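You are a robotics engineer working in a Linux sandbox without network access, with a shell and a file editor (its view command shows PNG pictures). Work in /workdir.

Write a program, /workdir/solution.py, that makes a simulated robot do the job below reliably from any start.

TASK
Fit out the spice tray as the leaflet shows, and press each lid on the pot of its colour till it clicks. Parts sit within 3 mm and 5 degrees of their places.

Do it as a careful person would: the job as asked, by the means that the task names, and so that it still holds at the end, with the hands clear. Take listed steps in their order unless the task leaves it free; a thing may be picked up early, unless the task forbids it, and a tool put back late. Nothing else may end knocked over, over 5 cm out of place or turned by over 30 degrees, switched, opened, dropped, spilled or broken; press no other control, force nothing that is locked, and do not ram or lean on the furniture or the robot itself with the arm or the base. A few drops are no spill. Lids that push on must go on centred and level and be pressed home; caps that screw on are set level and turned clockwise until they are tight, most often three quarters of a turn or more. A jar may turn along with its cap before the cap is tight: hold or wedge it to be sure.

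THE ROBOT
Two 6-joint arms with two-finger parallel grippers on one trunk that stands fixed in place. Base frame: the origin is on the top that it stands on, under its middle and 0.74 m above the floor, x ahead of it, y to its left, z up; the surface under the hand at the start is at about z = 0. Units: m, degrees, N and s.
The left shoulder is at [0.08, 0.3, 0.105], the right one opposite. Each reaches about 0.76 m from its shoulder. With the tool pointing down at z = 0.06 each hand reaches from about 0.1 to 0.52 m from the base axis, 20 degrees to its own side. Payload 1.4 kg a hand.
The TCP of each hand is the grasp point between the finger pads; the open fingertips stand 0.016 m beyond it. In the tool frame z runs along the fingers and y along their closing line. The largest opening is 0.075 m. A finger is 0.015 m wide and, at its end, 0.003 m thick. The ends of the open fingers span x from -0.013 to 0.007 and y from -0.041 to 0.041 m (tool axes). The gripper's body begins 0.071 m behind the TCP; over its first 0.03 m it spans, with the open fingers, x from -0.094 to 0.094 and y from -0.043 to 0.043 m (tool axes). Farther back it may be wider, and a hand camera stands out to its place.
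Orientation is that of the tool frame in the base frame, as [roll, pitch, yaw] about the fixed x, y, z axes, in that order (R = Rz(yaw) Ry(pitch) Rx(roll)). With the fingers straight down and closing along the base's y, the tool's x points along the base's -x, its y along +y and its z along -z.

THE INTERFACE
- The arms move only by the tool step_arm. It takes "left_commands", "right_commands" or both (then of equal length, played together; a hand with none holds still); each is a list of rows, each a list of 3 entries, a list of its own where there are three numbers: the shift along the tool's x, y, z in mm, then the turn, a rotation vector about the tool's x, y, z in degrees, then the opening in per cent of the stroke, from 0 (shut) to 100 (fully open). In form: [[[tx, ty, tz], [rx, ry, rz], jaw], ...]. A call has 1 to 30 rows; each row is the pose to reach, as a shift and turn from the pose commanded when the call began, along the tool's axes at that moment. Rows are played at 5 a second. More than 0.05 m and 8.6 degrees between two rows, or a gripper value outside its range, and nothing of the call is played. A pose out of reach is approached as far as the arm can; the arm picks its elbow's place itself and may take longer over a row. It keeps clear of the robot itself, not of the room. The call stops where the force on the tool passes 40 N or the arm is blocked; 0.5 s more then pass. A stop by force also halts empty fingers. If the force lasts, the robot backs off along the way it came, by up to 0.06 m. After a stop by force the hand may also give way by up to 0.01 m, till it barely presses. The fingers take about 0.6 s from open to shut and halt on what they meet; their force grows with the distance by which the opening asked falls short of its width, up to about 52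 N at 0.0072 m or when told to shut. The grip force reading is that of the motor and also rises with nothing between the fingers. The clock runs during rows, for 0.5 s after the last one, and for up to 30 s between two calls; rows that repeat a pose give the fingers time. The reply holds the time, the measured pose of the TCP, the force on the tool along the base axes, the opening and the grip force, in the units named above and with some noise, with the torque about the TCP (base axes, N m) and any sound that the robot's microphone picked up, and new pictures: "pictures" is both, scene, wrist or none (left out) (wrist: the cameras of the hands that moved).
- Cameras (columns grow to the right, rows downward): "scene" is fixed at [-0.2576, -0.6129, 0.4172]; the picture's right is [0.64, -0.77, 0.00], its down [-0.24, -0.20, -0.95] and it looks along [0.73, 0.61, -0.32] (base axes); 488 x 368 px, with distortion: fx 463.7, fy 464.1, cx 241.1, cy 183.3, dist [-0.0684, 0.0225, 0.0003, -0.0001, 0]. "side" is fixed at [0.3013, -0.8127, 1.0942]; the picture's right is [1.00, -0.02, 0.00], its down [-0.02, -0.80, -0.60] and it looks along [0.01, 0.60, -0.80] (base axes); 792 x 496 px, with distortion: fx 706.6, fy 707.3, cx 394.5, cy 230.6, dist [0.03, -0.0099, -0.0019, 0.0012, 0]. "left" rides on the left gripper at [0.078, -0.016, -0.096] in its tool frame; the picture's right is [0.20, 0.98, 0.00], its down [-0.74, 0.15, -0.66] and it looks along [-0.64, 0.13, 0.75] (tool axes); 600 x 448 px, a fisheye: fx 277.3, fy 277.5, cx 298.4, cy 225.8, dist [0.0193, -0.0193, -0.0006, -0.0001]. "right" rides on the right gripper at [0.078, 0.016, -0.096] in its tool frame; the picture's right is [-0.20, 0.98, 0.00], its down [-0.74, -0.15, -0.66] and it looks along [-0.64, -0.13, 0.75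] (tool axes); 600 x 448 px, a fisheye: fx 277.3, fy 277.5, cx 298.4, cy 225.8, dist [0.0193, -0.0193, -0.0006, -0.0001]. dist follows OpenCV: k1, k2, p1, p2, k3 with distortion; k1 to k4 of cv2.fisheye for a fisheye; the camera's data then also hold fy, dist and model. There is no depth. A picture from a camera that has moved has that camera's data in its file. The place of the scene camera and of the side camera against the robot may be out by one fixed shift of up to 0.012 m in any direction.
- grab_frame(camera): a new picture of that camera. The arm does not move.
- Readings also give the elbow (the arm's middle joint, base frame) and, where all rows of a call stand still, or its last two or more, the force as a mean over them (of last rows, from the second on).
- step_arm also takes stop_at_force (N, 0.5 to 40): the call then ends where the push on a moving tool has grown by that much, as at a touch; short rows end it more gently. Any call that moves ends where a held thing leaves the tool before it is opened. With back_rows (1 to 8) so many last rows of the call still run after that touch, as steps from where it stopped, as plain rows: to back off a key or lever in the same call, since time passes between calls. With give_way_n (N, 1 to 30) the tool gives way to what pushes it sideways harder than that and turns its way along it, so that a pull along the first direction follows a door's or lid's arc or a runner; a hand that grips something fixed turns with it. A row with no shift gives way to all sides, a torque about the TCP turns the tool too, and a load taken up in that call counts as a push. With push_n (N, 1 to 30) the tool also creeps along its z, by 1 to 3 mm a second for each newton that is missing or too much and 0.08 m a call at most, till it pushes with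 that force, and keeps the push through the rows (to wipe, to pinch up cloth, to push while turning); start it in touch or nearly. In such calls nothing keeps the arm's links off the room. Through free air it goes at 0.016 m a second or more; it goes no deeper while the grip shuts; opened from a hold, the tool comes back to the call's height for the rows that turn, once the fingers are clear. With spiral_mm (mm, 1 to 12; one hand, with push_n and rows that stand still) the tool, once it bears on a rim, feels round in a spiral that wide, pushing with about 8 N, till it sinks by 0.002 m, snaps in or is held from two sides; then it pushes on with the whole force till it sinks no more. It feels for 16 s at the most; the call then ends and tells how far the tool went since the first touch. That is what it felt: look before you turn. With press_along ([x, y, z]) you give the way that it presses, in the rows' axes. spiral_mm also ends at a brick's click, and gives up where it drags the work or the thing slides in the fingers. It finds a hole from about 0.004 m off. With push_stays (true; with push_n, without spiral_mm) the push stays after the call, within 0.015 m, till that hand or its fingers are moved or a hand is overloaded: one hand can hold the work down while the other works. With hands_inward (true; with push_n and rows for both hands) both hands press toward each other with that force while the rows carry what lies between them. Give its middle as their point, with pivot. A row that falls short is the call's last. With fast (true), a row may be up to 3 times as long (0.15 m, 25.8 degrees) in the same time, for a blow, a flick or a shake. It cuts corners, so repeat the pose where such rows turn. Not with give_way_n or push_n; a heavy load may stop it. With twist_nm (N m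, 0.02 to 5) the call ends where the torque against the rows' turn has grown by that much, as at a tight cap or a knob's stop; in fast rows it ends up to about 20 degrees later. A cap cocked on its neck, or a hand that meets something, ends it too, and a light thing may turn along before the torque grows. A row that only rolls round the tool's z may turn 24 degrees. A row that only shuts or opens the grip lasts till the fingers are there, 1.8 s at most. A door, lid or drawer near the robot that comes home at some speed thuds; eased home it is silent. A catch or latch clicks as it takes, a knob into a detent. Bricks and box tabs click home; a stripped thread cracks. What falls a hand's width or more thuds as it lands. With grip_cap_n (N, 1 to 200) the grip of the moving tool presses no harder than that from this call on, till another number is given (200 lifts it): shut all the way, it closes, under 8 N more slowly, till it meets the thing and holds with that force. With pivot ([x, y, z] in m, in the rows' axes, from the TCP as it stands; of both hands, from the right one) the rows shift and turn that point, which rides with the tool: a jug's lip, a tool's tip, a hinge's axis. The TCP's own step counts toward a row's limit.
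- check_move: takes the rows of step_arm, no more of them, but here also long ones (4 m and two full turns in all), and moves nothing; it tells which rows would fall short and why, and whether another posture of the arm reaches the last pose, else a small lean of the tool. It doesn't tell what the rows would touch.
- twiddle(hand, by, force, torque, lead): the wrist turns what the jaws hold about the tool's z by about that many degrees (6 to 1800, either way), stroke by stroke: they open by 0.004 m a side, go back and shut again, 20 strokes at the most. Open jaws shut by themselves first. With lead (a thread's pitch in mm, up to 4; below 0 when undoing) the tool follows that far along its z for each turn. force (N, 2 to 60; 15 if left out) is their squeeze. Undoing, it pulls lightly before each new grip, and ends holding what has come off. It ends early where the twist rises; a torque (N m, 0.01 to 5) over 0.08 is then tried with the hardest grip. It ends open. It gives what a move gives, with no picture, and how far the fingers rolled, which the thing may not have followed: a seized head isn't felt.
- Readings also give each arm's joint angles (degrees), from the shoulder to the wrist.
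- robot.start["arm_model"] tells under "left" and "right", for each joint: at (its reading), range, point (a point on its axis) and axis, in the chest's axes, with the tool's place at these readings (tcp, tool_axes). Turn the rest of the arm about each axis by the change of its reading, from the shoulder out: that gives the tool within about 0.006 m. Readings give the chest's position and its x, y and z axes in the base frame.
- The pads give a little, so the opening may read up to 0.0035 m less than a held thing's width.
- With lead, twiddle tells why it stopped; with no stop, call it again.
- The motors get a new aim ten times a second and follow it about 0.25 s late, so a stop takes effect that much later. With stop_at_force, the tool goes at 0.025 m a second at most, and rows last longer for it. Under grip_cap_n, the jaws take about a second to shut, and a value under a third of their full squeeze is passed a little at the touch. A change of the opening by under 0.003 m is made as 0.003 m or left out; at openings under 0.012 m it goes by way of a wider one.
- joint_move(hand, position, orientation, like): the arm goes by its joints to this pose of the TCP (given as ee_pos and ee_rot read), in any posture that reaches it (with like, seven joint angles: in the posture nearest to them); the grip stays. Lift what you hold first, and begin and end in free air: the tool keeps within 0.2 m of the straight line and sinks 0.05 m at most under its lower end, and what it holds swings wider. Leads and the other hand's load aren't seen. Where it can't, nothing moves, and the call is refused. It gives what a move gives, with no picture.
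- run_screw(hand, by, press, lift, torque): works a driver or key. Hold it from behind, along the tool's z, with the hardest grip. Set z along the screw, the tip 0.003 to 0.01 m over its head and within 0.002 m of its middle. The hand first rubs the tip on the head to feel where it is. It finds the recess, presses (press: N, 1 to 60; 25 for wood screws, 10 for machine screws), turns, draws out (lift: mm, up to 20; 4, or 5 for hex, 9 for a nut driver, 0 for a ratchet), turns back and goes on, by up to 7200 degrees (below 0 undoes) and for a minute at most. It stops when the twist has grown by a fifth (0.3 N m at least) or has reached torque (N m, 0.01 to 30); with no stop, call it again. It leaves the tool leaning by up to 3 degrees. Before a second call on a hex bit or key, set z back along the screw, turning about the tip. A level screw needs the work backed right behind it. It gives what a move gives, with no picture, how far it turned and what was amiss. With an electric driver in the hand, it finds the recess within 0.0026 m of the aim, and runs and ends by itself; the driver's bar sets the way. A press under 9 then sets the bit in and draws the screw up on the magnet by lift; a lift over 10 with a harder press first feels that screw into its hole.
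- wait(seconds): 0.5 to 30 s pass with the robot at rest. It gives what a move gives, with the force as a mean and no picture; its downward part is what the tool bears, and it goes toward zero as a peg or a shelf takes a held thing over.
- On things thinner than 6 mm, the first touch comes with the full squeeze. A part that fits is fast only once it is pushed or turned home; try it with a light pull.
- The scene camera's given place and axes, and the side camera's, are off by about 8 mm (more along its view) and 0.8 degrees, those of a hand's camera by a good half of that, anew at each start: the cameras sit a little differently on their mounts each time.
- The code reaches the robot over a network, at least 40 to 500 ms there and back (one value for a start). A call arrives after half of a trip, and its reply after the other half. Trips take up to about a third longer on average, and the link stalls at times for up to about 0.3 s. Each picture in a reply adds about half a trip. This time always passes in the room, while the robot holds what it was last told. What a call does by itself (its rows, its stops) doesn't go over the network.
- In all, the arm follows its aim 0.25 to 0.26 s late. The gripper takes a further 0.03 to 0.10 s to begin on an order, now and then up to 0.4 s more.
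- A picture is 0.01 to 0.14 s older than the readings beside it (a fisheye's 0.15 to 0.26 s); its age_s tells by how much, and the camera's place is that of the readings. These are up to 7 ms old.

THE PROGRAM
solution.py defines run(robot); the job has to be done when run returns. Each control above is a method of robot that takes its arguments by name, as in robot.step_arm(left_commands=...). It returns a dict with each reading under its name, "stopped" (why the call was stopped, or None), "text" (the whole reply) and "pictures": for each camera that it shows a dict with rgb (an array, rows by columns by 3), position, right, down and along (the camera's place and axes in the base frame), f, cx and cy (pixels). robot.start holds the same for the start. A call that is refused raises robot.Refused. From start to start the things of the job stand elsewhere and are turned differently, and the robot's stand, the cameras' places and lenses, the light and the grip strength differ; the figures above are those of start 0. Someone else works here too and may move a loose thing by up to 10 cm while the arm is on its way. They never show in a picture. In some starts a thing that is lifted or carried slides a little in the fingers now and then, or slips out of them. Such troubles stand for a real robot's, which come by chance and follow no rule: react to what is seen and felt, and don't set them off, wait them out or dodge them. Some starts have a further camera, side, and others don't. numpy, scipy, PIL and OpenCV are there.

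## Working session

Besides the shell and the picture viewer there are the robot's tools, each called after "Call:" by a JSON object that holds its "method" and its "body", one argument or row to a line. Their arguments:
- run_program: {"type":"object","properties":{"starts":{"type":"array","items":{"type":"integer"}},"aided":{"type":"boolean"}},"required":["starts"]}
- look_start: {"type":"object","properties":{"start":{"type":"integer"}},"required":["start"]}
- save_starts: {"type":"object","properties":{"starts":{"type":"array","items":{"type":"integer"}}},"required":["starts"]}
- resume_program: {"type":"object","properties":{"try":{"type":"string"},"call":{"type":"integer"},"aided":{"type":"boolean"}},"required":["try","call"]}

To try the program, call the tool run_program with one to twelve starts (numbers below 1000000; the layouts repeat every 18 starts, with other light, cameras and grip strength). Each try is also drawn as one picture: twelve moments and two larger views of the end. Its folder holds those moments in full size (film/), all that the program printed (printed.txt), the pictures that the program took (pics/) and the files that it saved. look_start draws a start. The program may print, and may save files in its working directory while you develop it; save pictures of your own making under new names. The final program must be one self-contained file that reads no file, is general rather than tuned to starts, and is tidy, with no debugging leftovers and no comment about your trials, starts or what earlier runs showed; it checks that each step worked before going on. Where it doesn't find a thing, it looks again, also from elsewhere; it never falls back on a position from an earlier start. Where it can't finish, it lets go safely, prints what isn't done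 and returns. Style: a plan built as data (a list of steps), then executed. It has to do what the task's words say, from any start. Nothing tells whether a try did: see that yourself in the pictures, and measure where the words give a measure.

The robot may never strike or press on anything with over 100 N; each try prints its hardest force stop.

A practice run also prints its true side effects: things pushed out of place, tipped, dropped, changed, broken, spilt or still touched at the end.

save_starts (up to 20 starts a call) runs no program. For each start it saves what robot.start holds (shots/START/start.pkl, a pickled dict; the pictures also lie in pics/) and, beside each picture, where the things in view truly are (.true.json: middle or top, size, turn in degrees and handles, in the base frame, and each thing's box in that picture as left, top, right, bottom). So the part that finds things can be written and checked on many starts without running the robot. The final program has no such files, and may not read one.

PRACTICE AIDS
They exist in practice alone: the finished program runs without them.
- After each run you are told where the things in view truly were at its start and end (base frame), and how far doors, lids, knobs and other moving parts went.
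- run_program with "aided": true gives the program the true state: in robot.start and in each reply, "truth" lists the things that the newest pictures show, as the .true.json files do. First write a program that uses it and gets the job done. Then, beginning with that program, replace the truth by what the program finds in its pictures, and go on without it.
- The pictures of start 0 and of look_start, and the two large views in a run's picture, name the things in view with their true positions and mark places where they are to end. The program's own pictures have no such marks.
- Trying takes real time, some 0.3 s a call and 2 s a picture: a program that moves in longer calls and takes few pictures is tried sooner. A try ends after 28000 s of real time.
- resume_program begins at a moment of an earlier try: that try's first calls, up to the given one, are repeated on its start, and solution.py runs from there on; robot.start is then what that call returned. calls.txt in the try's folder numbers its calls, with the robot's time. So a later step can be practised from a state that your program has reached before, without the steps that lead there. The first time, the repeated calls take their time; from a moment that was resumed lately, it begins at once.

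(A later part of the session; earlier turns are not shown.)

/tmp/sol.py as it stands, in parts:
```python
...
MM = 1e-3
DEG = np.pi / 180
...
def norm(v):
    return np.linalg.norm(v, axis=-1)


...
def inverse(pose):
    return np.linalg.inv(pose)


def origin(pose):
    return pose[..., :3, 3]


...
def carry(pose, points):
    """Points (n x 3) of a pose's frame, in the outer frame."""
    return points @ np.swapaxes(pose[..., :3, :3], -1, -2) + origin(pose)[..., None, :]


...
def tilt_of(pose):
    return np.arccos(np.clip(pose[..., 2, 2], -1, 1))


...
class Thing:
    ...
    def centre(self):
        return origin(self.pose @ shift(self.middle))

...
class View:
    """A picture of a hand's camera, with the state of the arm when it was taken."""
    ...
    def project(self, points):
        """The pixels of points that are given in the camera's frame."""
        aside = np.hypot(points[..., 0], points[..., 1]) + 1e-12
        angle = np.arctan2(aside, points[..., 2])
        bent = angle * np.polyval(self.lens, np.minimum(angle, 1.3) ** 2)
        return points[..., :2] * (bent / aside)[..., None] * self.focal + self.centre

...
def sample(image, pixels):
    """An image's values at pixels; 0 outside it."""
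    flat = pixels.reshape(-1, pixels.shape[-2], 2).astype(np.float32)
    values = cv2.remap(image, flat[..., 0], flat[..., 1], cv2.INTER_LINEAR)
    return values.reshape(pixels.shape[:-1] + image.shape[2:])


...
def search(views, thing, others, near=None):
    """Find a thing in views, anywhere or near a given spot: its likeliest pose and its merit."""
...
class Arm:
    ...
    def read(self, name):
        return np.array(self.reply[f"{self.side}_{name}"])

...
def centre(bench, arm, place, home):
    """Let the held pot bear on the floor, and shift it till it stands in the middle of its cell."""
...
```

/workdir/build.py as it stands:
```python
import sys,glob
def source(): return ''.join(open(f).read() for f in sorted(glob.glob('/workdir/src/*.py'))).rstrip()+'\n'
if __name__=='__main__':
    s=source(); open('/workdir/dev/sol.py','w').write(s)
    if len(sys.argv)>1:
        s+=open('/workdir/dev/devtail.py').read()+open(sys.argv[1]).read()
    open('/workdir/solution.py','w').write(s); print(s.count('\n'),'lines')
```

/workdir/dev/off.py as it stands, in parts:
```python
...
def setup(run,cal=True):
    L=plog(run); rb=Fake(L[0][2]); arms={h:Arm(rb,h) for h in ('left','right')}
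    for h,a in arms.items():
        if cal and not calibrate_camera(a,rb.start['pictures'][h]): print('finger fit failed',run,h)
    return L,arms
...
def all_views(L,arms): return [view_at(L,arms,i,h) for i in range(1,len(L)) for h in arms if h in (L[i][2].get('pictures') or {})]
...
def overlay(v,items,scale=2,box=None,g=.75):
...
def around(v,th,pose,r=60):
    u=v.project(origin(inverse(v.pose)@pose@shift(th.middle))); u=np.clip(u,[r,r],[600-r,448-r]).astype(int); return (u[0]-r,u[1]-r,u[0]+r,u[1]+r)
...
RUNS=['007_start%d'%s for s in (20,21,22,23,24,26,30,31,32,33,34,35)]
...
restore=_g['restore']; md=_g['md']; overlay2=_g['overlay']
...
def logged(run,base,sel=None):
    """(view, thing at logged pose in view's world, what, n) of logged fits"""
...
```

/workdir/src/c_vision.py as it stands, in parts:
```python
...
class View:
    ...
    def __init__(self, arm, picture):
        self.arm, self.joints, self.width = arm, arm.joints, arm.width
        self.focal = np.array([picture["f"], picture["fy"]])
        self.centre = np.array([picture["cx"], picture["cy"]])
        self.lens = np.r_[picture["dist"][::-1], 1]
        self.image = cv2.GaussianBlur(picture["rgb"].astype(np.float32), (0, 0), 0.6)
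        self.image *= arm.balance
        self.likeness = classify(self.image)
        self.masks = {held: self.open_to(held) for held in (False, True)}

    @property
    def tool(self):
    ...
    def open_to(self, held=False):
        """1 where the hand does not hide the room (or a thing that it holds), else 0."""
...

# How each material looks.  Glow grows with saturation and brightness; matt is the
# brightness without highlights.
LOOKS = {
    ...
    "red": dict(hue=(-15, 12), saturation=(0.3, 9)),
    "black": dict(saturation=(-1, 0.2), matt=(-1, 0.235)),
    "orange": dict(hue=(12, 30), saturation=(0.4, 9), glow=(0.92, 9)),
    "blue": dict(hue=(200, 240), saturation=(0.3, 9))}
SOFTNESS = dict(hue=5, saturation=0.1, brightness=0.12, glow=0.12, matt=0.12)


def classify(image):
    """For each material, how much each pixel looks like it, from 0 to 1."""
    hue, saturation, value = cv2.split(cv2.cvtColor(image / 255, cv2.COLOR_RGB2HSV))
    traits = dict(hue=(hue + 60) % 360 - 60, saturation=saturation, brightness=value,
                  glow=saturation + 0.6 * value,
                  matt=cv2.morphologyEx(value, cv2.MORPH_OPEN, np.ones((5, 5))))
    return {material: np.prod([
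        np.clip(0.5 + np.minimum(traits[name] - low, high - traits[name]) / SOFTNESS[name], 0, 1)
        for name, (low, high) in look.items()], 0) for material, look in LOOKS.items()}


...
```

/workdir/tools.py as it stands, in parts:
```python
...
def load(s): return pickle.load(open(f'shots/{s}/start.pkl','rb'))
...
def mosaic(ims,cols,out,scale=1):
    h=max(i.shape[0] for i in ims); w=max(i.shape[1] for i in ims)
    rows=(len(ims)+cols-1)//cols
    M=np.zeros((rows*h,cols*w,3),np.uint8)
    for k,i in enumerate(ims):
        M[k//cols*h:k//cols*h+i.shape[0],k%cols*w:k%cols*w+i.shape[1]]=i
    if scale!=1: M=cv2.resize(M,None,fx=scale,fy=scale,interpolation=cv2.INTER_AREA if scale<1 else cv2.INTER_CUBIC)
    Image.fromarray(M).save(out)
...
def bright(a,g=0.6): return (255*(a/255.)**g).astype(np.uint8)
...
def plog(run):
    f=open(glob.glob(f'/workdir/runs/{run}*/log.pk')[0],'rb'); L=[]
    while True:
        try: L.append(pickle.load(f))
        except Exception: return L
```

View /workdir/pics/m.png

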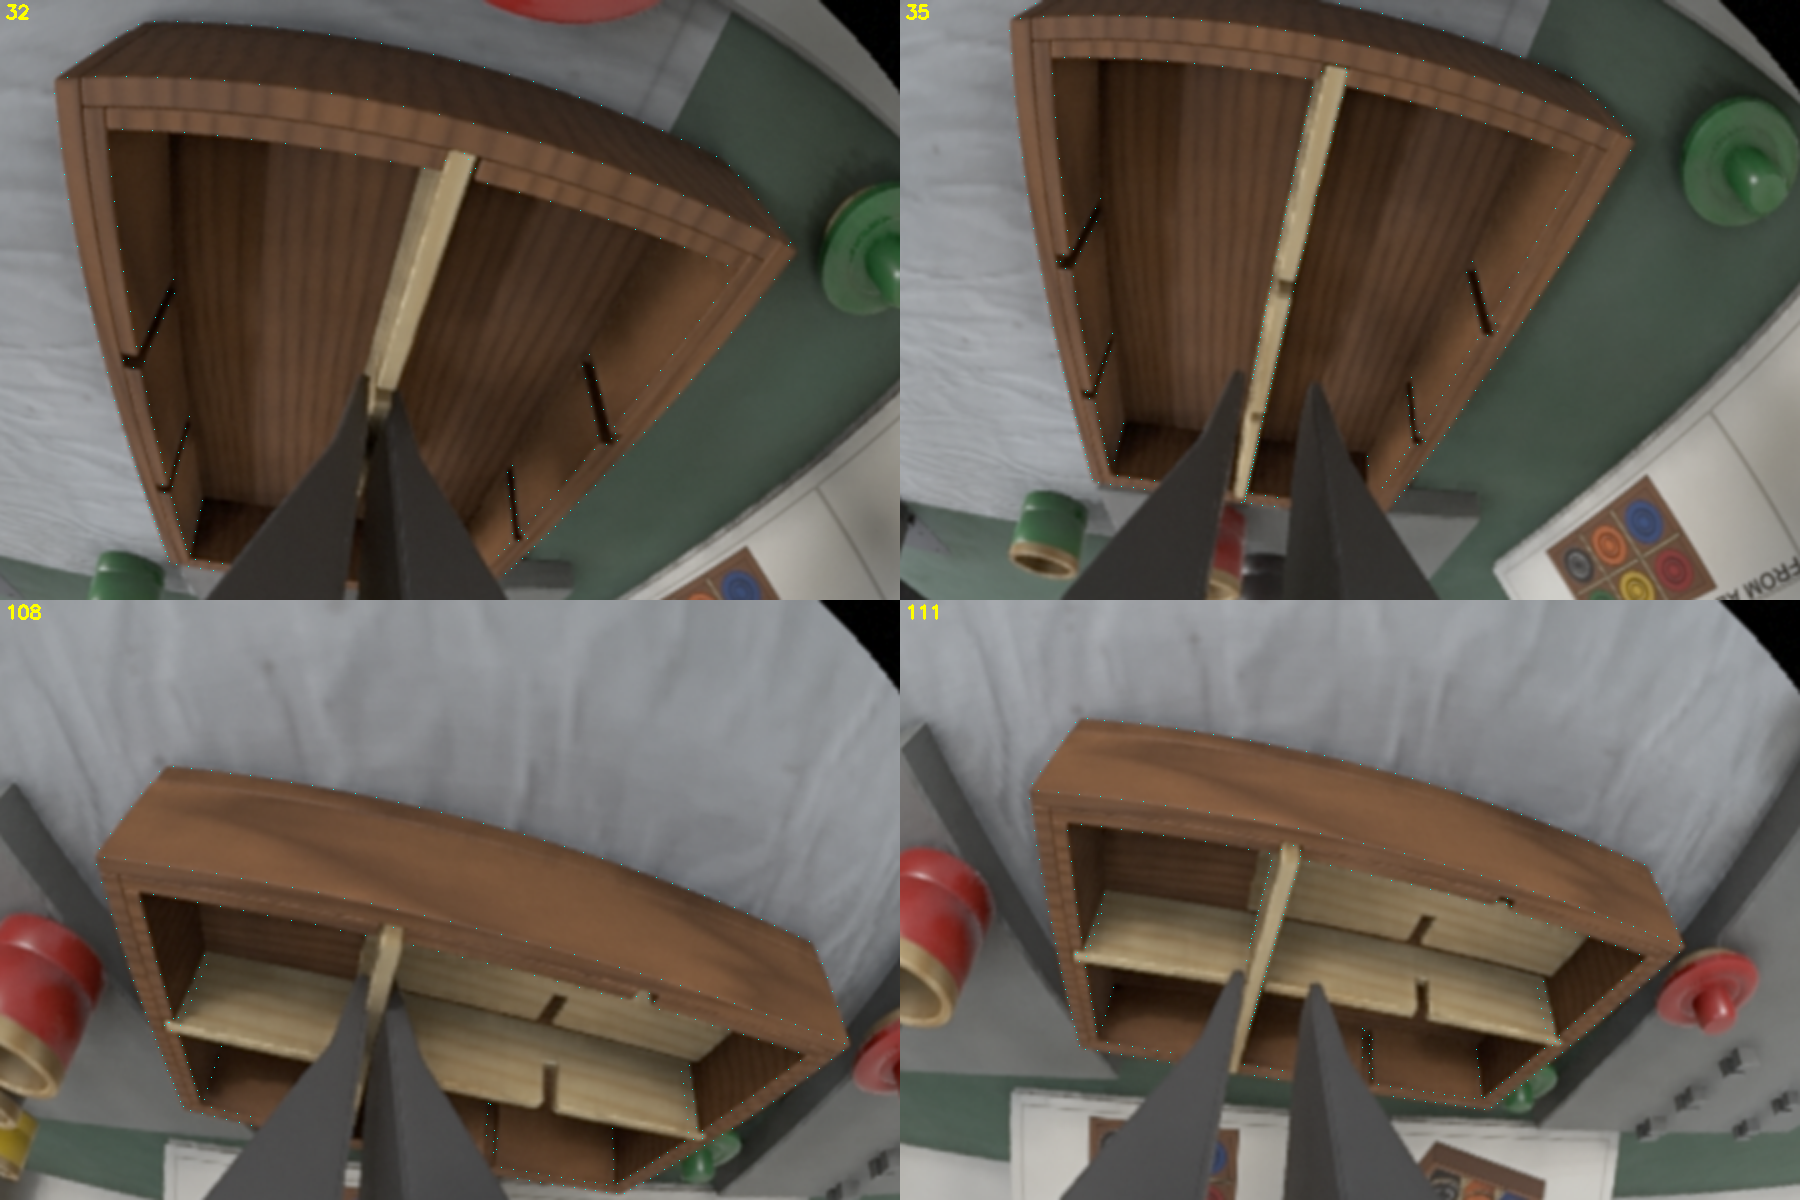

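```bash
cd /workdir && cat > /tmp/a.py <<'E'
import sys; sys.path.insert(0,'/workdir/dev')
from off import *
L=plog('025_start41'); bench,plan=restore('025_start41','s12'); arm=bench.arms[0]; ims=[]
lid=[p for p in bench.parts if p.name=='black lid'][0]; print(lid.centre,lid.merit)
for n in (316,317,318,325,326,327,368,369):
    r=L[n][2]
    if 'left' not in (r.get('pictures') or {}): print(n,'none'); continue
    arm.reply=r; v=View(arm,r['pictures']['left']); b=around(v,lid,lid.pose,55)
    a=overlay(v,[],2,b); k=v.likeness['black'][b[1]:b[3],b[0]:b[2]]; k=cv2.resize((255*k).astype(np.uint8),None,fx=2,fy=2)
    ims.append(np.vstack([a,np.dstack([k]*3)]))
mosaic(ims,8,'pics/m.png')
E
python /tmp/a.py
```

```text
[ 0.07 -0.19  0.03] 0.28326491026584977
325 none
```

View /workdir/pics/m.png

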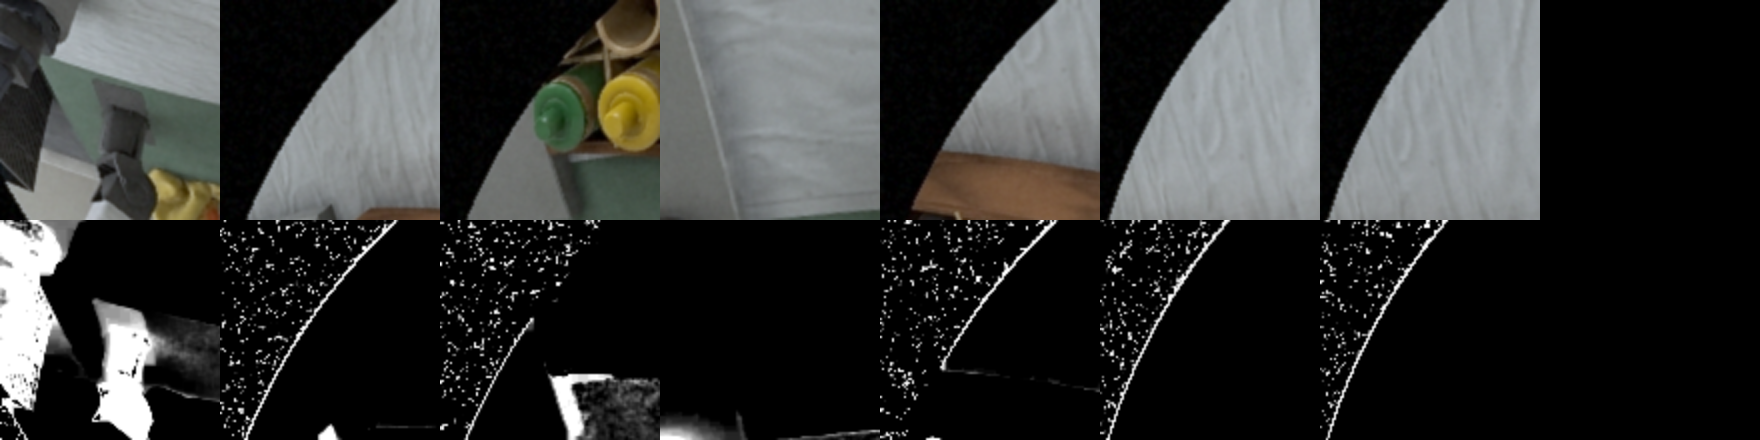

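```bash
cd /workdir && sed -i 's/print(lid.centre,lid.merit)/lid.pose=shift([.245,.317,.015])/; s/(316,317,318,325,326,327,368,369)/(321,322,323,326,327,328,368,369)/' /tmp/a.py && python /tmp/a.py; grep "stock black" runs/025_start*/dev.txt | grep "\[16 "
```

```text
321 none
322 none
323 none
runs/025_start36/dev.txt:[16 t48] stock black pot [ 382. -253.   35.] tilt 0 [0.57]
runs/025_start36/dev.txt:[16 t48] stock black lid [247. 219.  27.] tilt 0 [0.6]
runs/025_start38/dev.txt:[16 t53] stock black pot [ 458. -289.   35.] tilt 1 [0.32]
runs/025_start38/dev.txt:[16 t53] stock black lid [220. 228.  24.] tilt 1 [0.52]
runs/025_start40/dev.txt:[16 t46] stock black pot [ 224. -178.   20.] tilt 89 [0.58]
runs/025_start40/dev.txt:[16 t46] stock black lid [271. 201.  28.] tilt 1 [0.55]
runs/025_start41/dev.txt:[16 t49] stock black pot [ 214. -135.   29.] tilt 29 [0.49]
runs/025_start41/dev.txt:[16 t49] stock black lid [  71. -193.   25.] tilt 68 [0.28]
```

View /workdir/pics/m.png

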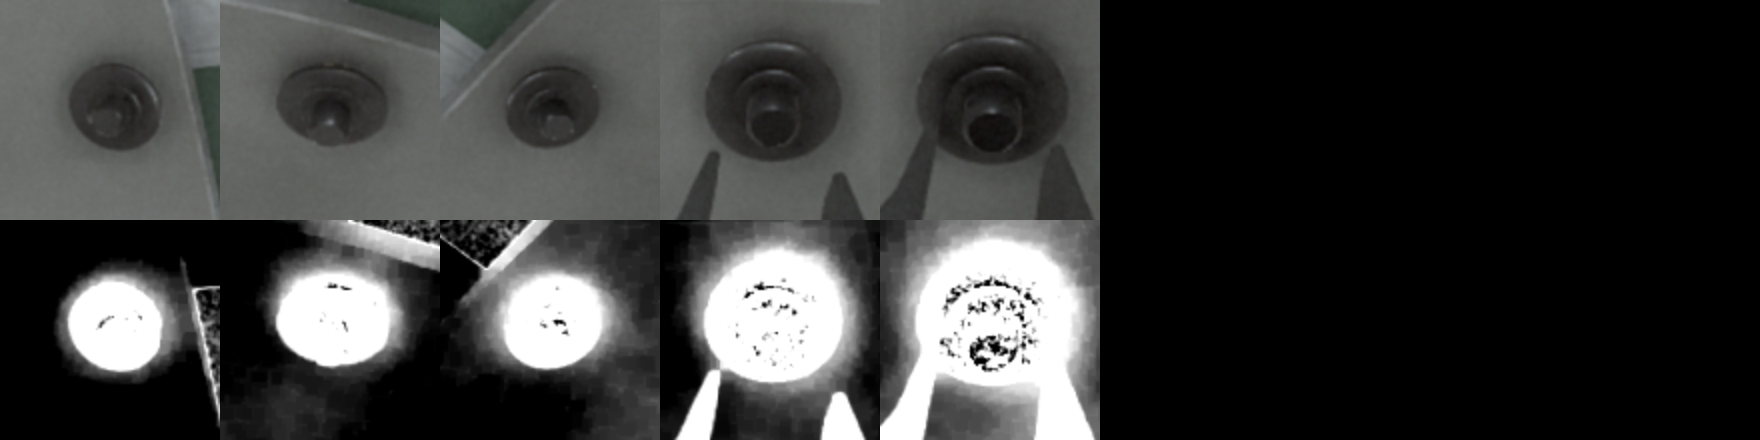

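```bash
cd /workdir && cat dev/t_find.py dev/both.sh dev/t_cal.py; cat runs/025_start41/calls.txt | head -5
```

```text
from off import *
import time
CAL=pickle.load(open('dev/cal.pkl','rb'))
runs=[r for r in RUNS if len(sys.argv)<2 or r[-2:] in sys.argv[1].split(',') or sys.argv[1]=='all']
for run in runs:
    t0=time.time(); L,arms=setup(run,False)
    for h,a in arms.items(): a.mount,a.offsets=CAL[run][0][h]
    V=all_views(L,arms); T=[t for t in map(make,L[0][2]['truth']) if t]; tray=[t for t in T if t.kind=='tray'][0]
    S=V[:4]+V[7:11]
    leaf=find_leaflet(S); m=time.time()-t0; rack=[t.t['centre'] for t in T if t.kind=='long divider'][0]
    print(run,'leaflet %.2f'%m,((origin(leaf.pose)-rack)/MM).round(),round(heading(leaf.pose[:3,0])/DEG),round(tilt_of(leaf.pose)/DEG),end=' ')
    known=[leaf]+[make_post(p,140) for p in ([0,0,0],arms['left'].chain.base,arms['right'].chain.base)]; out=[]; ms=[]
    order=sorted(T,key=lambda t:(t.colour=='black',['tray','pot','lid','long divider','short divider'].index(t.kind)))
    for t in order:
        t.pose,m=search(V if t.kind!='tray' else S,t,known); ms.append(m)
        if t.pose is None: out.append(t.name+' NONE'); continue
        known.append(t); e=min([(t.centre-o.t['centre'])/MM for o in T if o.name==t.name],key=norm)
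        bad=norm(e)>36 or abs(tilt_of(t.pose)/DEG-t.t['tilt'])>8
        far=[x[1] for x in search.all if x[0] is not None and norm(origin(x[0])-origin(t.pose))>.03]
        if bad or '-v' in sys.argv or (far and far[0]>.6*m and t.kind!='short divider') or m<.35: out.append(' '.join(map(str,('   ','BAD' if bad else '',t.name,e.round(),'tilt %.0f/%d'%(tilt_of(t.pose)/DEG,t.t['tilt']),'%.2f'%m,np.round(far[:1],2)))))
    print('    %.0fs'%(time.time()-t0),'merit',np.percentile(ms,[0,50,100]),*out,sep='\n' if 0 else ' ')
    if run[-2:] in ('20','34'): mosaic([overlay(v,[(leaf,leaf.pose)],1) for v in (V[2],V[3],V[9],V[10])],4,'/tmp/l%s.png'%run[-2:],.7)
    if '-p' in sys.argv: mosaic([overlay(v,[(t,t.pose) for t in known],1) for v in V[:3]+V[7:10]],3,'pics/m.png')
(python $1 20,21,22,23,24,26 > /tmp/a.txt 2>&1 &  python $1 30,31,32,33,34,35 > /tmp/b.txt 2>&1; wait); cat /tmp/a.txt /tmp/b.txt
from off import *
import time
OUT={}
for run in RUNS:
    t0=time.time(); L,arms=setup(run); V=all_views(L,arms); T=[make(t) for t in L[0][2]['truth']]; tray=[t for t in T if t and t.kind=='tray'][0]
    S=[];sup=[]
    for k,v in enumerate(V):
        if k%7>=3:
            p,s=fit([v],tray,tray.pose,[15,15,10,2,2,3],spans=(30,20,10,6,4,3,2,2)); sup.append(s)
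            if s>.4: S.append((v,inverse(v.pose)@p))
    P=calibrate_joints(list(arms.values()),S)
    E=np.array([mmdeg(to_step(inverse(P)@v.pose@s)) for v,s in S])
    print(run,np.array(sup),'tray err',mmdeg(to_step(P@shift(-0*Z)))[:2]-origin(tray.pose)[:2]/MM,'rms',np.sqrt((E**2).mean(0)),'%.1fs'%(time.time()-t0))
    OUT[run]=({h:(a.mount,a.offsets) for h,a in arms.items()},P)
pickle.dump(OUT,open('dev/cal.pkl','wb'))
mosaic([overlay(v,[(tray,v.pose@s)],2,(130,0,470,230)) for v,s in S[:4]],2,'pics/m.png')
1 2.8 s step_arm
2 5.9 s step_arm
3 8.9 s step_arm
4 10.9 s step_arm
5 13.6 s step_arm
```

```bash
cd /workdir && cat > dev/t_black.py <<'E'
from off import *
ims=[]
def show(v,th,r=70):
    b=around(v,th,th.pose,r); c=np.s_[b[1]:b[3],b[0]:b[2]]
    val=v.image.max(2)/255; m=v.masks[False]
    matt=cv2.morphologyEx(val,cv2.MORPH_OPEN,np.ones((5,5)))
    bg=cv2.GaussianBlur(val*m,(0,0),40)/(cv2.GaussianBlur(m,(0,0),40)+1e-6)
    sh=matt/(bg+1e-6)
    def col(x): return cv2.applyColorMap((255*np.clip(x,0,1)).astype(np.uint8),cv2.COLORMAP_JET)[...,::-1]
    ims.append(np.vstack([overlay(v,[],1,b),col(matt[c]/.5),col(sh[c]/1.25),np.dstack([(255*v.likeness['black'][c]).astype(np.uint8)]*3)]))
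for run,sel in (('025_start41',lambda f:'black' in f[2] and (f[1]!='load' or f[0]%2) and f[0] not in(334,339,344,362,363)),):
    for v,th,w,n in logged(run,0,sel): show(v,th)
CAL=pickle.load(open('dev/cal.pkl','rb'))
for run in RUNS[:12]:
    L,arms=setup(run,False)
    for h,a in arms.items(): a.mount,a.offsets=CAL[run][0][h]
    V=all_views(L,arms)
    for t in map(make,L[0][2]['truth']):
        if t and t.colour=='black' and (t.kind=='lid')==(int(run[-2:])%3>0):
            v=min(V[:4]+V[7:11],key=lambda v:norm(t.centre-origin(v.pose))+(1-sample(v.masks[False],v.project(carry(inverse(v.pose),t.centre[None])))[0])); show(v,t)
print(len(ims)); mosaic(ims[:26],13,'pics/m.png')
E
python dev/t_black.py
```

```text
22
```

View /workdir/pics/m.png

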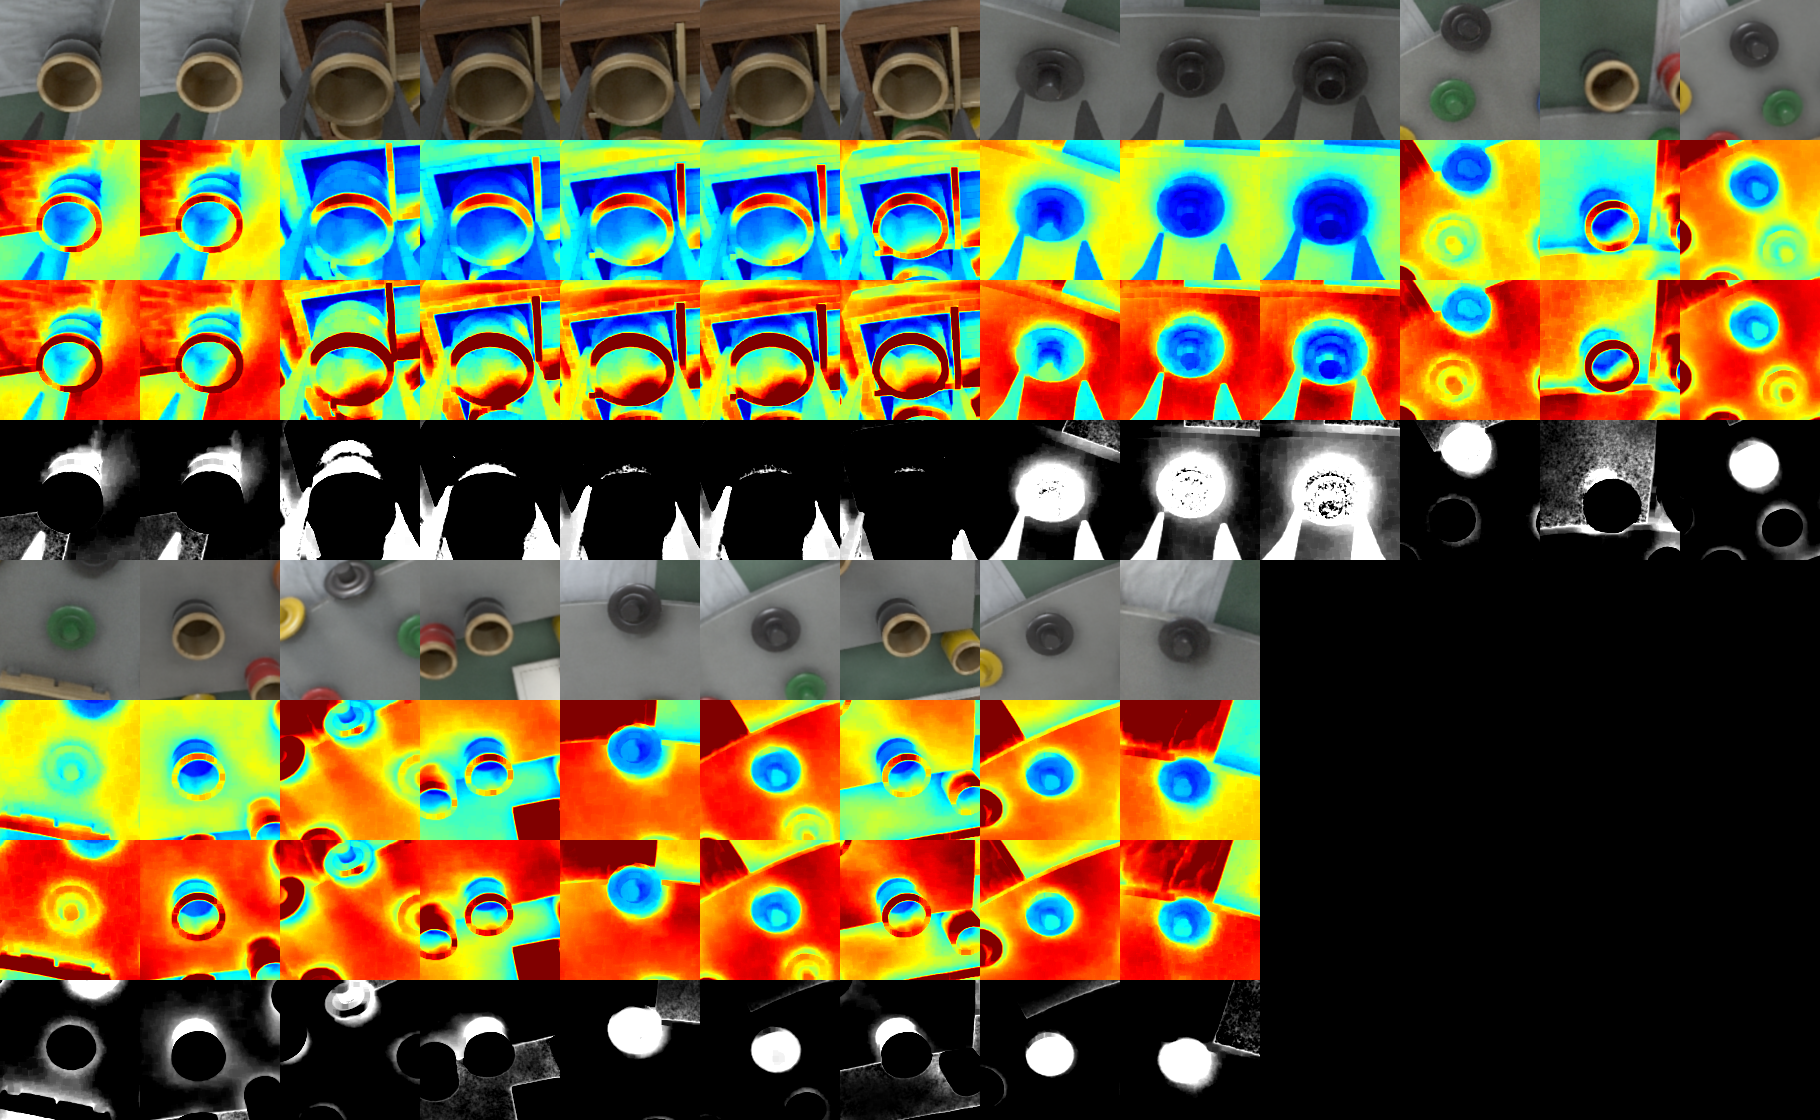

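```bash
cd /workdir && sh dev/both.sh dev/t_find.py | cut -c1-260 > /tmp/find_old.txt; python - <<'E'
import re
p='src/c_vision.py'; s=open(p).read()
s=s.replace("""        self.likeness = classify(self.image)
        self.masks = {held: self.open_to(held) for held in (False, True)}
""","""        self.masks = {held: self.open_to(held) for held in (False, True)}
        self.likeness = classify(self.image, self.masks[False])
""")
s=s.replace("""# How each material looks.  Glow grows with saturation and brightness; matt is the
# brightness without highlights.""","""# How each material looks.  Glow grows with saturation and brightness; tint is saturation
# without the noise of dark pixels; shade is brightness, without highlights, against that around.""")
s=s.replace('''"black": dict(saturation=(-1, 0.2), matt=(-1, 0.235)),''','''"black": dict(tint=(-1, 0.15), shade=(-1, 0.64)),''')
s=s.replace("glow=0.12, matt=0.12)","glow=0.12, tint=0.08, shade=0.25)")
s=s.replace("def classify(image):","def classify(image, mask):")
s=s.replace("""    traits = dict(hue=(hue + 60) % 360 - 60, saturation=saturation, brightness=value,
                  glow=saturation + 0.6 * value,
                  matt=cv2.morphologyEx(value, cv2.MORPH_OPEN, np.ones((5, 5))))
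""","""    around = cv2.blur(value * mask, (141, 141)) / (cv2.blur(mask, (141, 141)) + 1e-6)
    traits = dict(hue=(hue + 60) % 360 - 60, saturation=saturation, brightness=value,
                  glow=saturation + 0.6 * value, tint=saturation * value / (value + 0.05),
                  shade=cv2.morphologyEx(value, cv2.MORPH_OPEN, np.ones((5, 5))) / (around + 1e-6))
""")
open(p,'w').write(s)
E
sh dev/both.sh dev/t_find.py | cut -c1-260 > /tmp/find_new.txt; cut -c1-14,50-260 /tmp/find_old.txt; echo; cut -c1-14,50-260 /tmp/find_new.txt
```

```text
007_start20 le0     14s merit [0.42 0.69 0.83]
007_start21 le0     19s merit [0.32 0.57 0.81]      blue pot [ 9. -1. -4.] tilt 1/0 0.52 [0.35]      orange pot [12.  1.  0.] tilt 30/28 0.40 [0.34]     BAD black pot [-139. -275.   19.] tilt 90/0 0.32 [0.29]
007_start22 le0     16s merit [0.45 0.59 0.74]      black pot [ 4. -4. -1.] tilt 89/90 0.55 [0.33]
007_start23 le0     20s merit [0.33 0.54 0.72]      yellow pot [ 2. 19.  3.] tilt 1/0 0.40 [0.31]      orange pot [ 3. 20.  3.] tilt 1/0 0.54 [0.46]      black lid [-20.  10.  -1.] tilt 1/0 0.33 [0.19]
007_start24 le0     18s merit [0.34 0.57 0.85]      green lid [  0. -16.   3.] tilt 41/43 0.34 []
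007_start26 le0     15s merit [0.22 0.62 0.75]      red pot [-14.  -7.  -2.] tilt 1/0 0.74 [0.53]     BAD black lid [-3.  2. -1.] tilt 31/57 0.22 [0.21]
007_start30 le0     17s merit [0.26 0.59 0.8 ]      yellow pot [-2.  0. -2.] tilt 1/0 0.26 [0.24]      orange pot [-9.  0.  4.] tilt 0/0 0.32 [0.12]      black pot [-6.  1.  3.] tilt 1/0 0.32 [0.19]
007_start31 le0     14s merit [0.25 0.61 0.74]      green lid [-6. -2. -0.] tilt 50/58 0.25 [0.]
007_start32 le0     16s merit [0.38 0.6  0.81]      black pot [ 7. -5.  1.] tilt 90/90 0.42 [0.38]
007_start33 le0     17s merit [0.29 0.61 0.77]     BAD black lid [ 3.  4. -4.] tilt 25/43 0.29 [0.14]
007_start34 le0     15s merit [0.36 0.62 0.7 ]
007_start35 le0     20s merit [0.39 0.53 0.74]      orange pot [  8. -11.  -1.] tilt 90/90 0.46 [0.31]     BAD yellow lid [12.  0. -0.] tilt 40/54 0.43 [0.13]      black pot [ 4. -7. -2.] tilt 32/30 0.51 [0.43]      black lid

007_start20 le0     12s merit [0.44 0.69 0.83]
007_start21 le0     18s merit [0.4  0.6  0.81]      blue pot [ 9. -1. -4.] tilt 1/0 0.52 [0.35]      orange pot [12.  1.  0.] tilt 30/28 0.40 [0.34]
007_start22 le0     17s merit [0.45 0.6  0.74]
007_start23 le0     22s merit [0.37 0.54 0.72]      yellow pot [ 2. 19.  3.] tilt 1/0 0.40 [0.31]      orange pot [ 3. 20.  3.] tilt 1/0 0.54 [0.46]
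007_start24 le0     18s merit [0.34 0.63 0.85]      green lid [  0. -16.   3.] tilt 41/43 0.34 []
007_start26 le0     13s merit [0.28 0.62 0.75]      red pot [-14.  -7.  -2.] tilt 1/0 0.74 [0.53]     BAD black lid [-3.  2. -1.] tilt 32/57 0.28 [0.15]
007_start30 le0     17s merit [0.26 0.59 0.8 ]      yellow pot [-2.  0. -2.] tilt 1/0 0.26 [0.24]      orange pot [-9.  0.  4.] tilt 0/0 0.32 [0.12]     BAD black pot [-322.   89.  -10.] tilt 19/0 0.40 [0.37]
007_start31 le0     13s merit [0.25 0.62 0.74]      green lid [-6. -2. -0.] tilt 50/58 0.25 [0.]
007_start32 le0     18s merit [0.38 0.6  0.81]
007_start33 le0     18s merit [0.36 0.61 0.77]     BAD black lid [ 3.  2. -2.] tilt 18/43 0.36 [0.32]
007_start34 le0     15s merit [0.45 0.62 0.7 ]
007_start35 le0     19s merit [0.39 0.55 0.74]      orange pot [  8. -11.  -1.] tilt 90/90 0.46 [0.31]     BAD yellow lid [12.  0. -0.] tilt 40/54 0.43 [0.13]     BAD black pot [-211.  374.   -4.] tilt 90/30 0.56 [0.21]
```

```bash
cd /workdir && cat > dev/t_lidtilt.py <<'E'
from off import *
CAL=pickle.load(open('dev/cal.pkl','rb')); ims=[]
for run,name,off_ in (('007_start26','black lid',0),('007_start33','black lid',0),('007_start35','yellow lid',0),('007_start35','black pot',(-211,374,0)),('007_start30','black pot',(-322,89,0)),('007_start31','green lid',0)):
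    L,arms=setup(run,False)
    for h,a in arms.items(): a.mount,a.offsets=CAL[run][0][h]
    V=all_views(L,arms); t=[t for t in map(make,L[0][2]['truth']) if t and t.name==name][0]
    c=np.array(t.t['centre'])+np.array(off_)*MM
    pose,m=search(V,t,[],c); print(run,name,t.t['tilt'],[(round(tilt_of(p)/DEG),round(float(x),2)) for p,x in search.all if p is not None])
    t.pose=pose
    vs=sorted(V,key=lambda v:norm(t.centre-origin(v.pose))+(1-sample(v.masks[False],v.project(carry(inverse(v.pose),t.centre[None])))[0]))[:3]
    ims.append(np.vstack([overlay(v,[(t,pose)],3,around(v,t,pose,45)) for v in vs]))
mosaic(ims,6,'pics/m.png')
E
python dev/t_lidtilt.py
```

```text
007_start26 black lid 57 [(48, 0.36), (32, 0.26), (32, 0.26)]
007_start33 black lid 43 [(14, 0.35), (32, 0.3), (0, 0.24)]
007_start35 yellow lid 54 [(57, 0.52), (57, 0.52), (52, 0.44)]
007_start35 black pot 30 [(90, 0.12), (90, 0.12)]
007_start30 black pot 0 [(90, 0.16), (90, 0.12), (90, 0.12)]
007_start31 green lid 58 [(55, 0.31), (54, 0.3), (52, 0.23)]
```

View /workdir/pics/m.png

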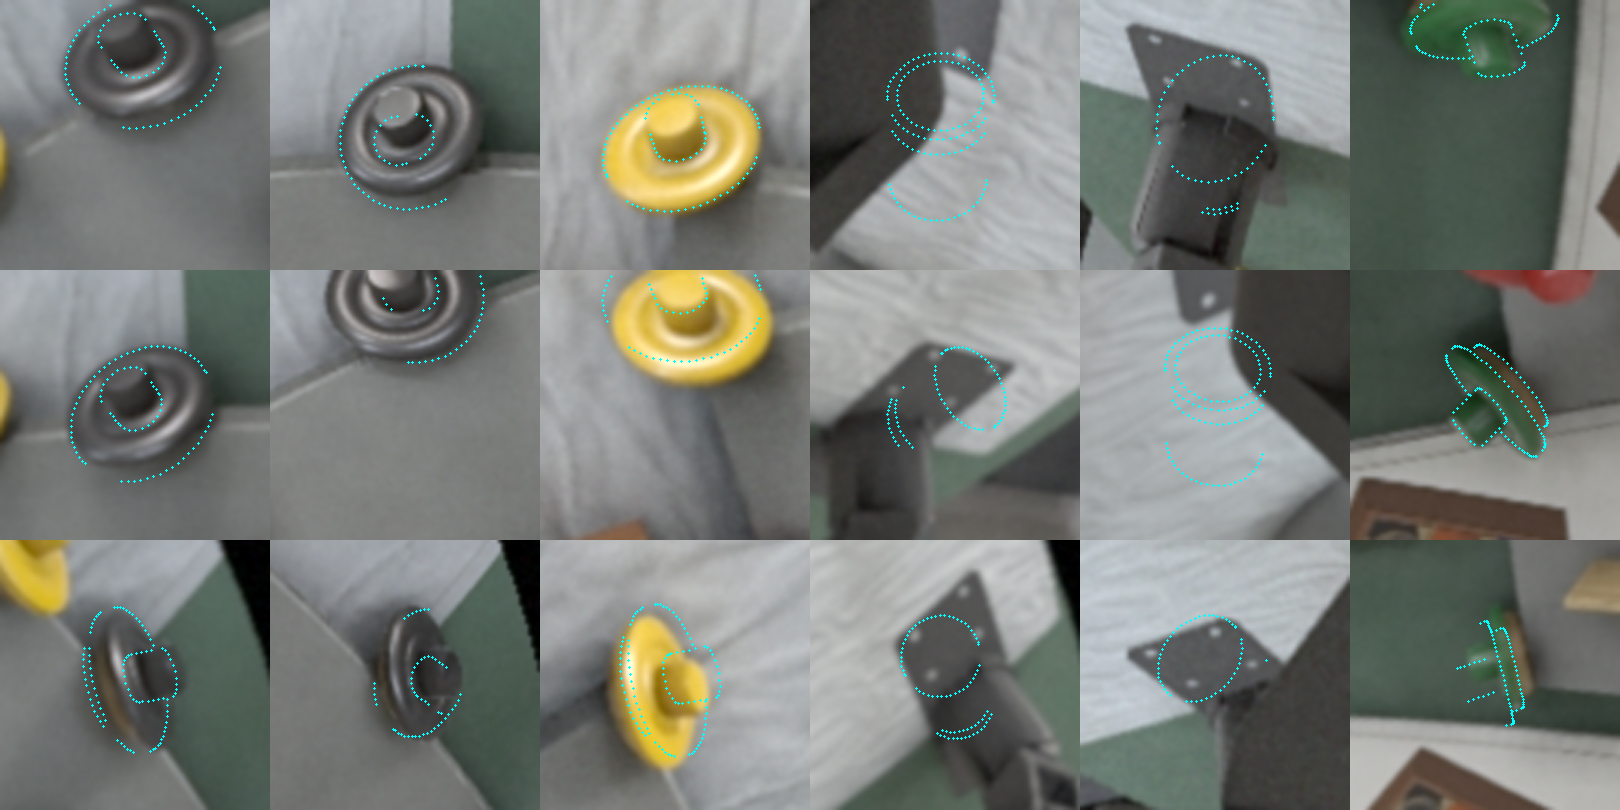

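```bash
cd /workdir && cat > /tmp/a.py <<'E'
import sys; sys.path.insert(0,'/workdir/dev')
from off import *
CAL=pickle.load(open('dev/cal.pkl','rb')); ims=[]
run='007_start35'; L,arms=setup(run,False)
for h,a in arms.items(): a.mount,a.offsets=CAL[run][0][h]; print(a.chain.base)
V=all_views(L,arms)
# top-down map of the area near the robot
xs,ys=np.meshgrid(np.arange(.25,-.15,-.001),np.arange(.5,-.5,-.001),indexing='ij'); P=np.stack([xs,ys,0*xs],-1)
for vs in (V[:7],V[7:]):
    tot=0;w=0
    for v in vs:
        p=carry(inverse(v.pose),P); u=v.project(p); k=sample(v.masks[False],u)/norm(p)**8
        tot=tot+k[...,None]*sample(v.image,u); w=w+k[...,None]
    a=bright(np.clip(tot/(w+1e-9),0,255)).copy()
    for y in range(0,1000,100): a[:,y]=(255,255,0)
    for x in range(50,400,100): a[x]=(255,255,0)
    ims.append(a)
mosaic(ims,1,'pics/m.png')
E
python /tmp/a.py
```

```text
[0.06 0.3  0.  ]
[ 0.06 -0.3   0.  ]
```

View /workdir/pics/m.png

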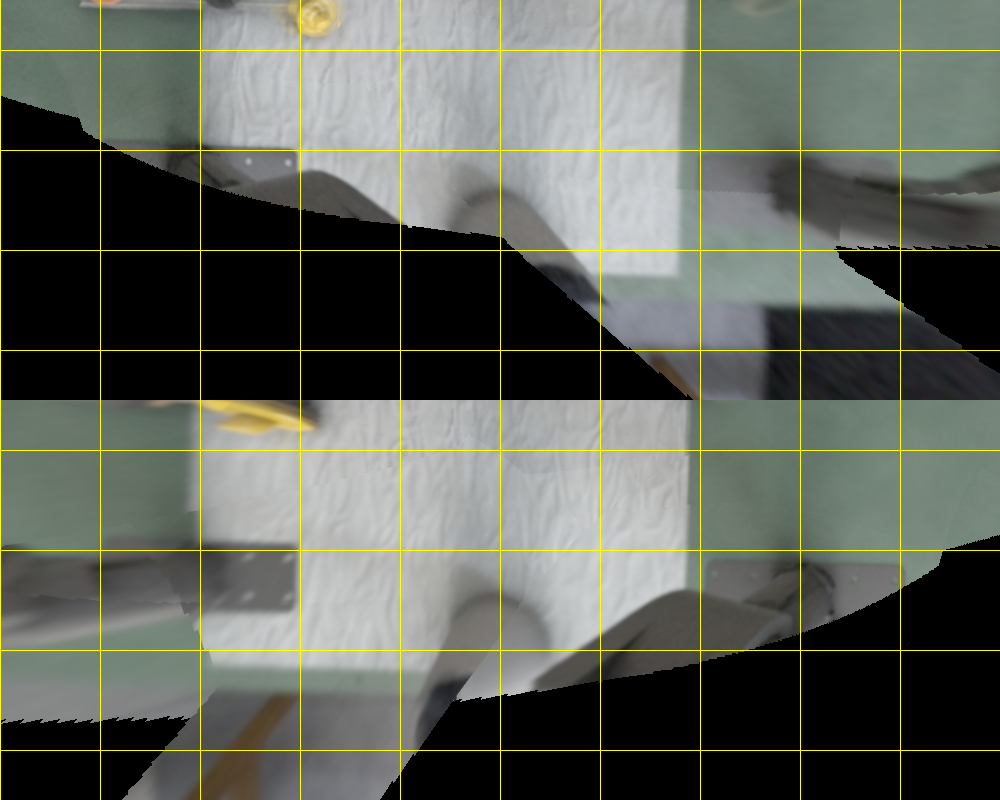

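```bash
cd /workdir && grep -A1 "press" runs/025_start41/dev.txt | grep -v "^--" | cut -c1-130 | awk 'NR<=12 || NR>36' | head -64; sed -n '336,360p' runs/025_start41/dev.txt | cut -c1-130
```

```text
[43 t150] press 7 [-1.1 -1.3  6.6] False [-0.91 -0.95  1.83 -0.16  0.53 -0.22]
[44 t152] tray tray l moved [-0.7  0.5 -1.2 -0.  -0.   0.3] z 0.5 tilt 0.3 [0.84]
[45 t153] press 0 [-0.4 -0.7  1.2] False [-0.23 -0.77  0.45 -0.26  0.52 -0.22]
[47 t156] tray tray l moved [ 0.6  0.8  1.2  0.2  0.1 -0.1] z 1.7 tilt 0.1 [0.88]
[61 t194] press 7 [ 0.4 -0.6  7.3] False [-0.6   0.56  1.04 -0.57  0.07 -0.16]
[62 t195] tray tray l moved [ 0.5  0.6 -0.8  0.   0.1  0.2] z 1.0 tilt 0.1 [0.81]
[63 t197] press 0 [ 1.  -1.5  0.5] False [ 0.21 -0.25 -0.19 -0.07 -0.13 -0.15]
[65 t200] tray tray l moved [-0.1  0.1  1.   0.   0.1 -0. ] z 2.0 tilt 0.2 [0.82]
[88 t263] press 7 [-1.2  1.1  5.2] False [ 0.62  0.34  1.14 -0.03  0.58  0.11]
[89 t265] tray tray l moved [-0.4  0.3 -0.9  0.2  0.1  0. ] z -0.0 tilt 0.2 [0.83]
[90 t266] press 0 [-0.2 -0.8 -0.8] False [ 0.92  0.26 -0.11  0.28  0.59  0.21]
[92 t269] tray tray l moved [ 0.2 -0.1  1.1 -0.1  0.1 -0. ] z 1.1 tilt 0.1 [0.86]
[266 t590] press 21 [-0.7 -1.  20.9] True [-1.23 -1.21  4.14  0.21  0.04 -0.15]
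[267 t592] press 2 [ 0.5 -0.9  1.8] False [-0.23 -0.91  0.3  -0.19  0.23 -0.05]
[268 t593] tray tray l moved [ 0.1  0.   0.2 -0.1 -0.2 -0.1] z 2.5 tilt 0.1 [0.82]
[282 t618] press 2 [-0.9 -0.6  2.9] False [-1.15 -0.39 -1.02 -0.05 -0.26 -0.05]
[283 t619] load yellow lid l moved [-0.8  0.1 -0.3  0.   3.3 -0. ] z 47.6 tilt 3.7 [0.69 1.  ]
[284 t622] press 21 [-1.   1.  19.6] True [-1.45 -0.51  3.37 -0.25  0.04  0.15]
[285 t624] press 2 [ 2.2 -2.1  2.4] False [-1.17  0.84 -0.22 -0.03  0.04  0.05]
[286 t625] tray tray l moved [ 0.   0.6  0.  -0.1  0.   0.1] z 1.7 tilt 0.3 [0.84]
[289 t629] press 2 [ 2.1 -2.4  4.8] False [-0.87 -0.31 -0.21  0.    0.1   0.1 ]
[290 t630] tray tray l moved [-0.5 -0.5  0.3 -0.  -0.  -0.1] z 2.0 tilt 0.3 [0.86]
[309 t666] press 2 [-0.3 -0.5  2.8] False [-0.07  0.21 -1.76 -0.05 -0.28  0.15]
[310 t667] load red lid l moved [ 0.5 -0.  -0.1 -0.  -1.6  0. ] z 45.0 tilt 1.7 [0.74 1.  ]
[311 t670] press 21 [-0.2 -0.1 20.3] True [ 2.19 -2.17  1.91  1.21  0.34  1.43]
[312 t673] press 2 [-0.8 -0.3  1.2] False [-0.21 -0.43 -0.57  0.33 -0.18  0.33]
[313 t674] tray tray l moved [-0.6 -0.7  0.1 -0.1  0.  -0.2] z -0.7 tilt 0.3 [0.8]
[259 t577] load green lid l moved [-0.2 -0.   0.3  0.  -0.4 -0. ] z 84.4 tilt 0.3 [0.86 1.  ]
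[259 t577] tray tray l moved [-0.2 -1.   0.2  0.1  0.2 -0.1] z 3.0 tilt 0.1 [0.81]
[259 t577] measure [-1.13  1.   37.39  0.12  0.34  0.51] F [1.3 0.1 1. ]
[260 t579] load green lid l moved [ 0.1  0.  -0.1 -0.  -0.1  0. ] z 74.5 tilt 0.2 [0.81 1.  ]
[260 t579] tray tray l moved [-0.1 -0.2 -0.2 -0.1 -0.  -0.1] z 2.8 tilt 0.2 [0.82]
[260 t579] measure [-0.68  0.63 27.54 -0.08  0.02 -0.22] F [ 0.8 -0.8 -0.3]
[260 t579] tray tray l moved [-0.  -0.3 -0.   0.  -0.   0. ] z 2.8 tilt 0.1 [0.83]
[260 t579] placed green pot l moved [-0.1  0.6  0.  -0.  -0.   0. ] z 10.9 tilt 0.1 [0.79]
[260 t579] MISS green pot [-0.82  0.57  0.  ] [ 0.8 -0.8 -0.3]
[261 t581] load green lid l moved [ 0.2  0.  -0.2 -0.   0.1  0. ] z 63.8 tilt 0.1 [0.77 1.  ]
[261 t581] tray tray l moved [ 0.  -0.  -0.   0.   0.1  0.1] z 2.8 tilt 0.1 [0.83]
[261 t581] measure [-0.49 -0.41 16.98 -0.03  0.01 -0.24] F [ 0.1 -0.2  0.2]
[263 t583] load green lid l moved [ 0.4 -0.  -0.4  0.  -0.2 -0. ] z 56.7 tilt 0.3 [0.62 1.  ]
[263 t583] tray tray l moved [-0.3 -0.2 -0.1 -0.   0.1 -0. ] z 2.7 tilt 0.2 [0.81]
[263 t583] measure [-0.48 -0.36 10.03  0.02 -0.13 -0.3 ] F [ 1.  -2.3  0.2]
[264 t586] press 2 [ 0.4 -1.3  2.7] False [-0.2  -1.08 -0.92 -0.19 -0.16 -0.27]
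[265 t587] load green lid l moved [ 0.   0.  -0.1 -0.  -1.3 -0. ] z 48.2 tilt 1.7 [0.85 1.  ]
[265 t587] tray tray l moved [ 0.2  0.3 -0.3  0.1  0.1  0.1] z 2.3 tilt 0.2 [0.82]
[265 t587] measure [-0.03 -1.03  1.89  0.33 -1.62  0.2 ] F [-0.8  0.1  2.4]
[266 t590] press 21 [-0.7 -1.  20.9] True [-1.23 -1.21  4.14  0.21  0.04 -0.15]
[267 t592] press 2 [ 0.5 -0.9  1.8] False [-0.23 -0.91  0.3  -0.19  0.23 -0.05]
[268 t593] tray tray l moved [ 0.1  0.   0.2 -0.1 -0.2 -0.1] z 2.5 tilt 0.1 [0.82]
[268 t593] placed green lid l moved [ 0.  -0.3  0.  -0.   0.  -0. ] z 46.7 tilt 0.1 [0.79]
[268 t593] MISS green lid [-0.77 -0.12  0.  ] [ 0.7 -0.2  1.8]
[270 t596] checkpoint s10
```

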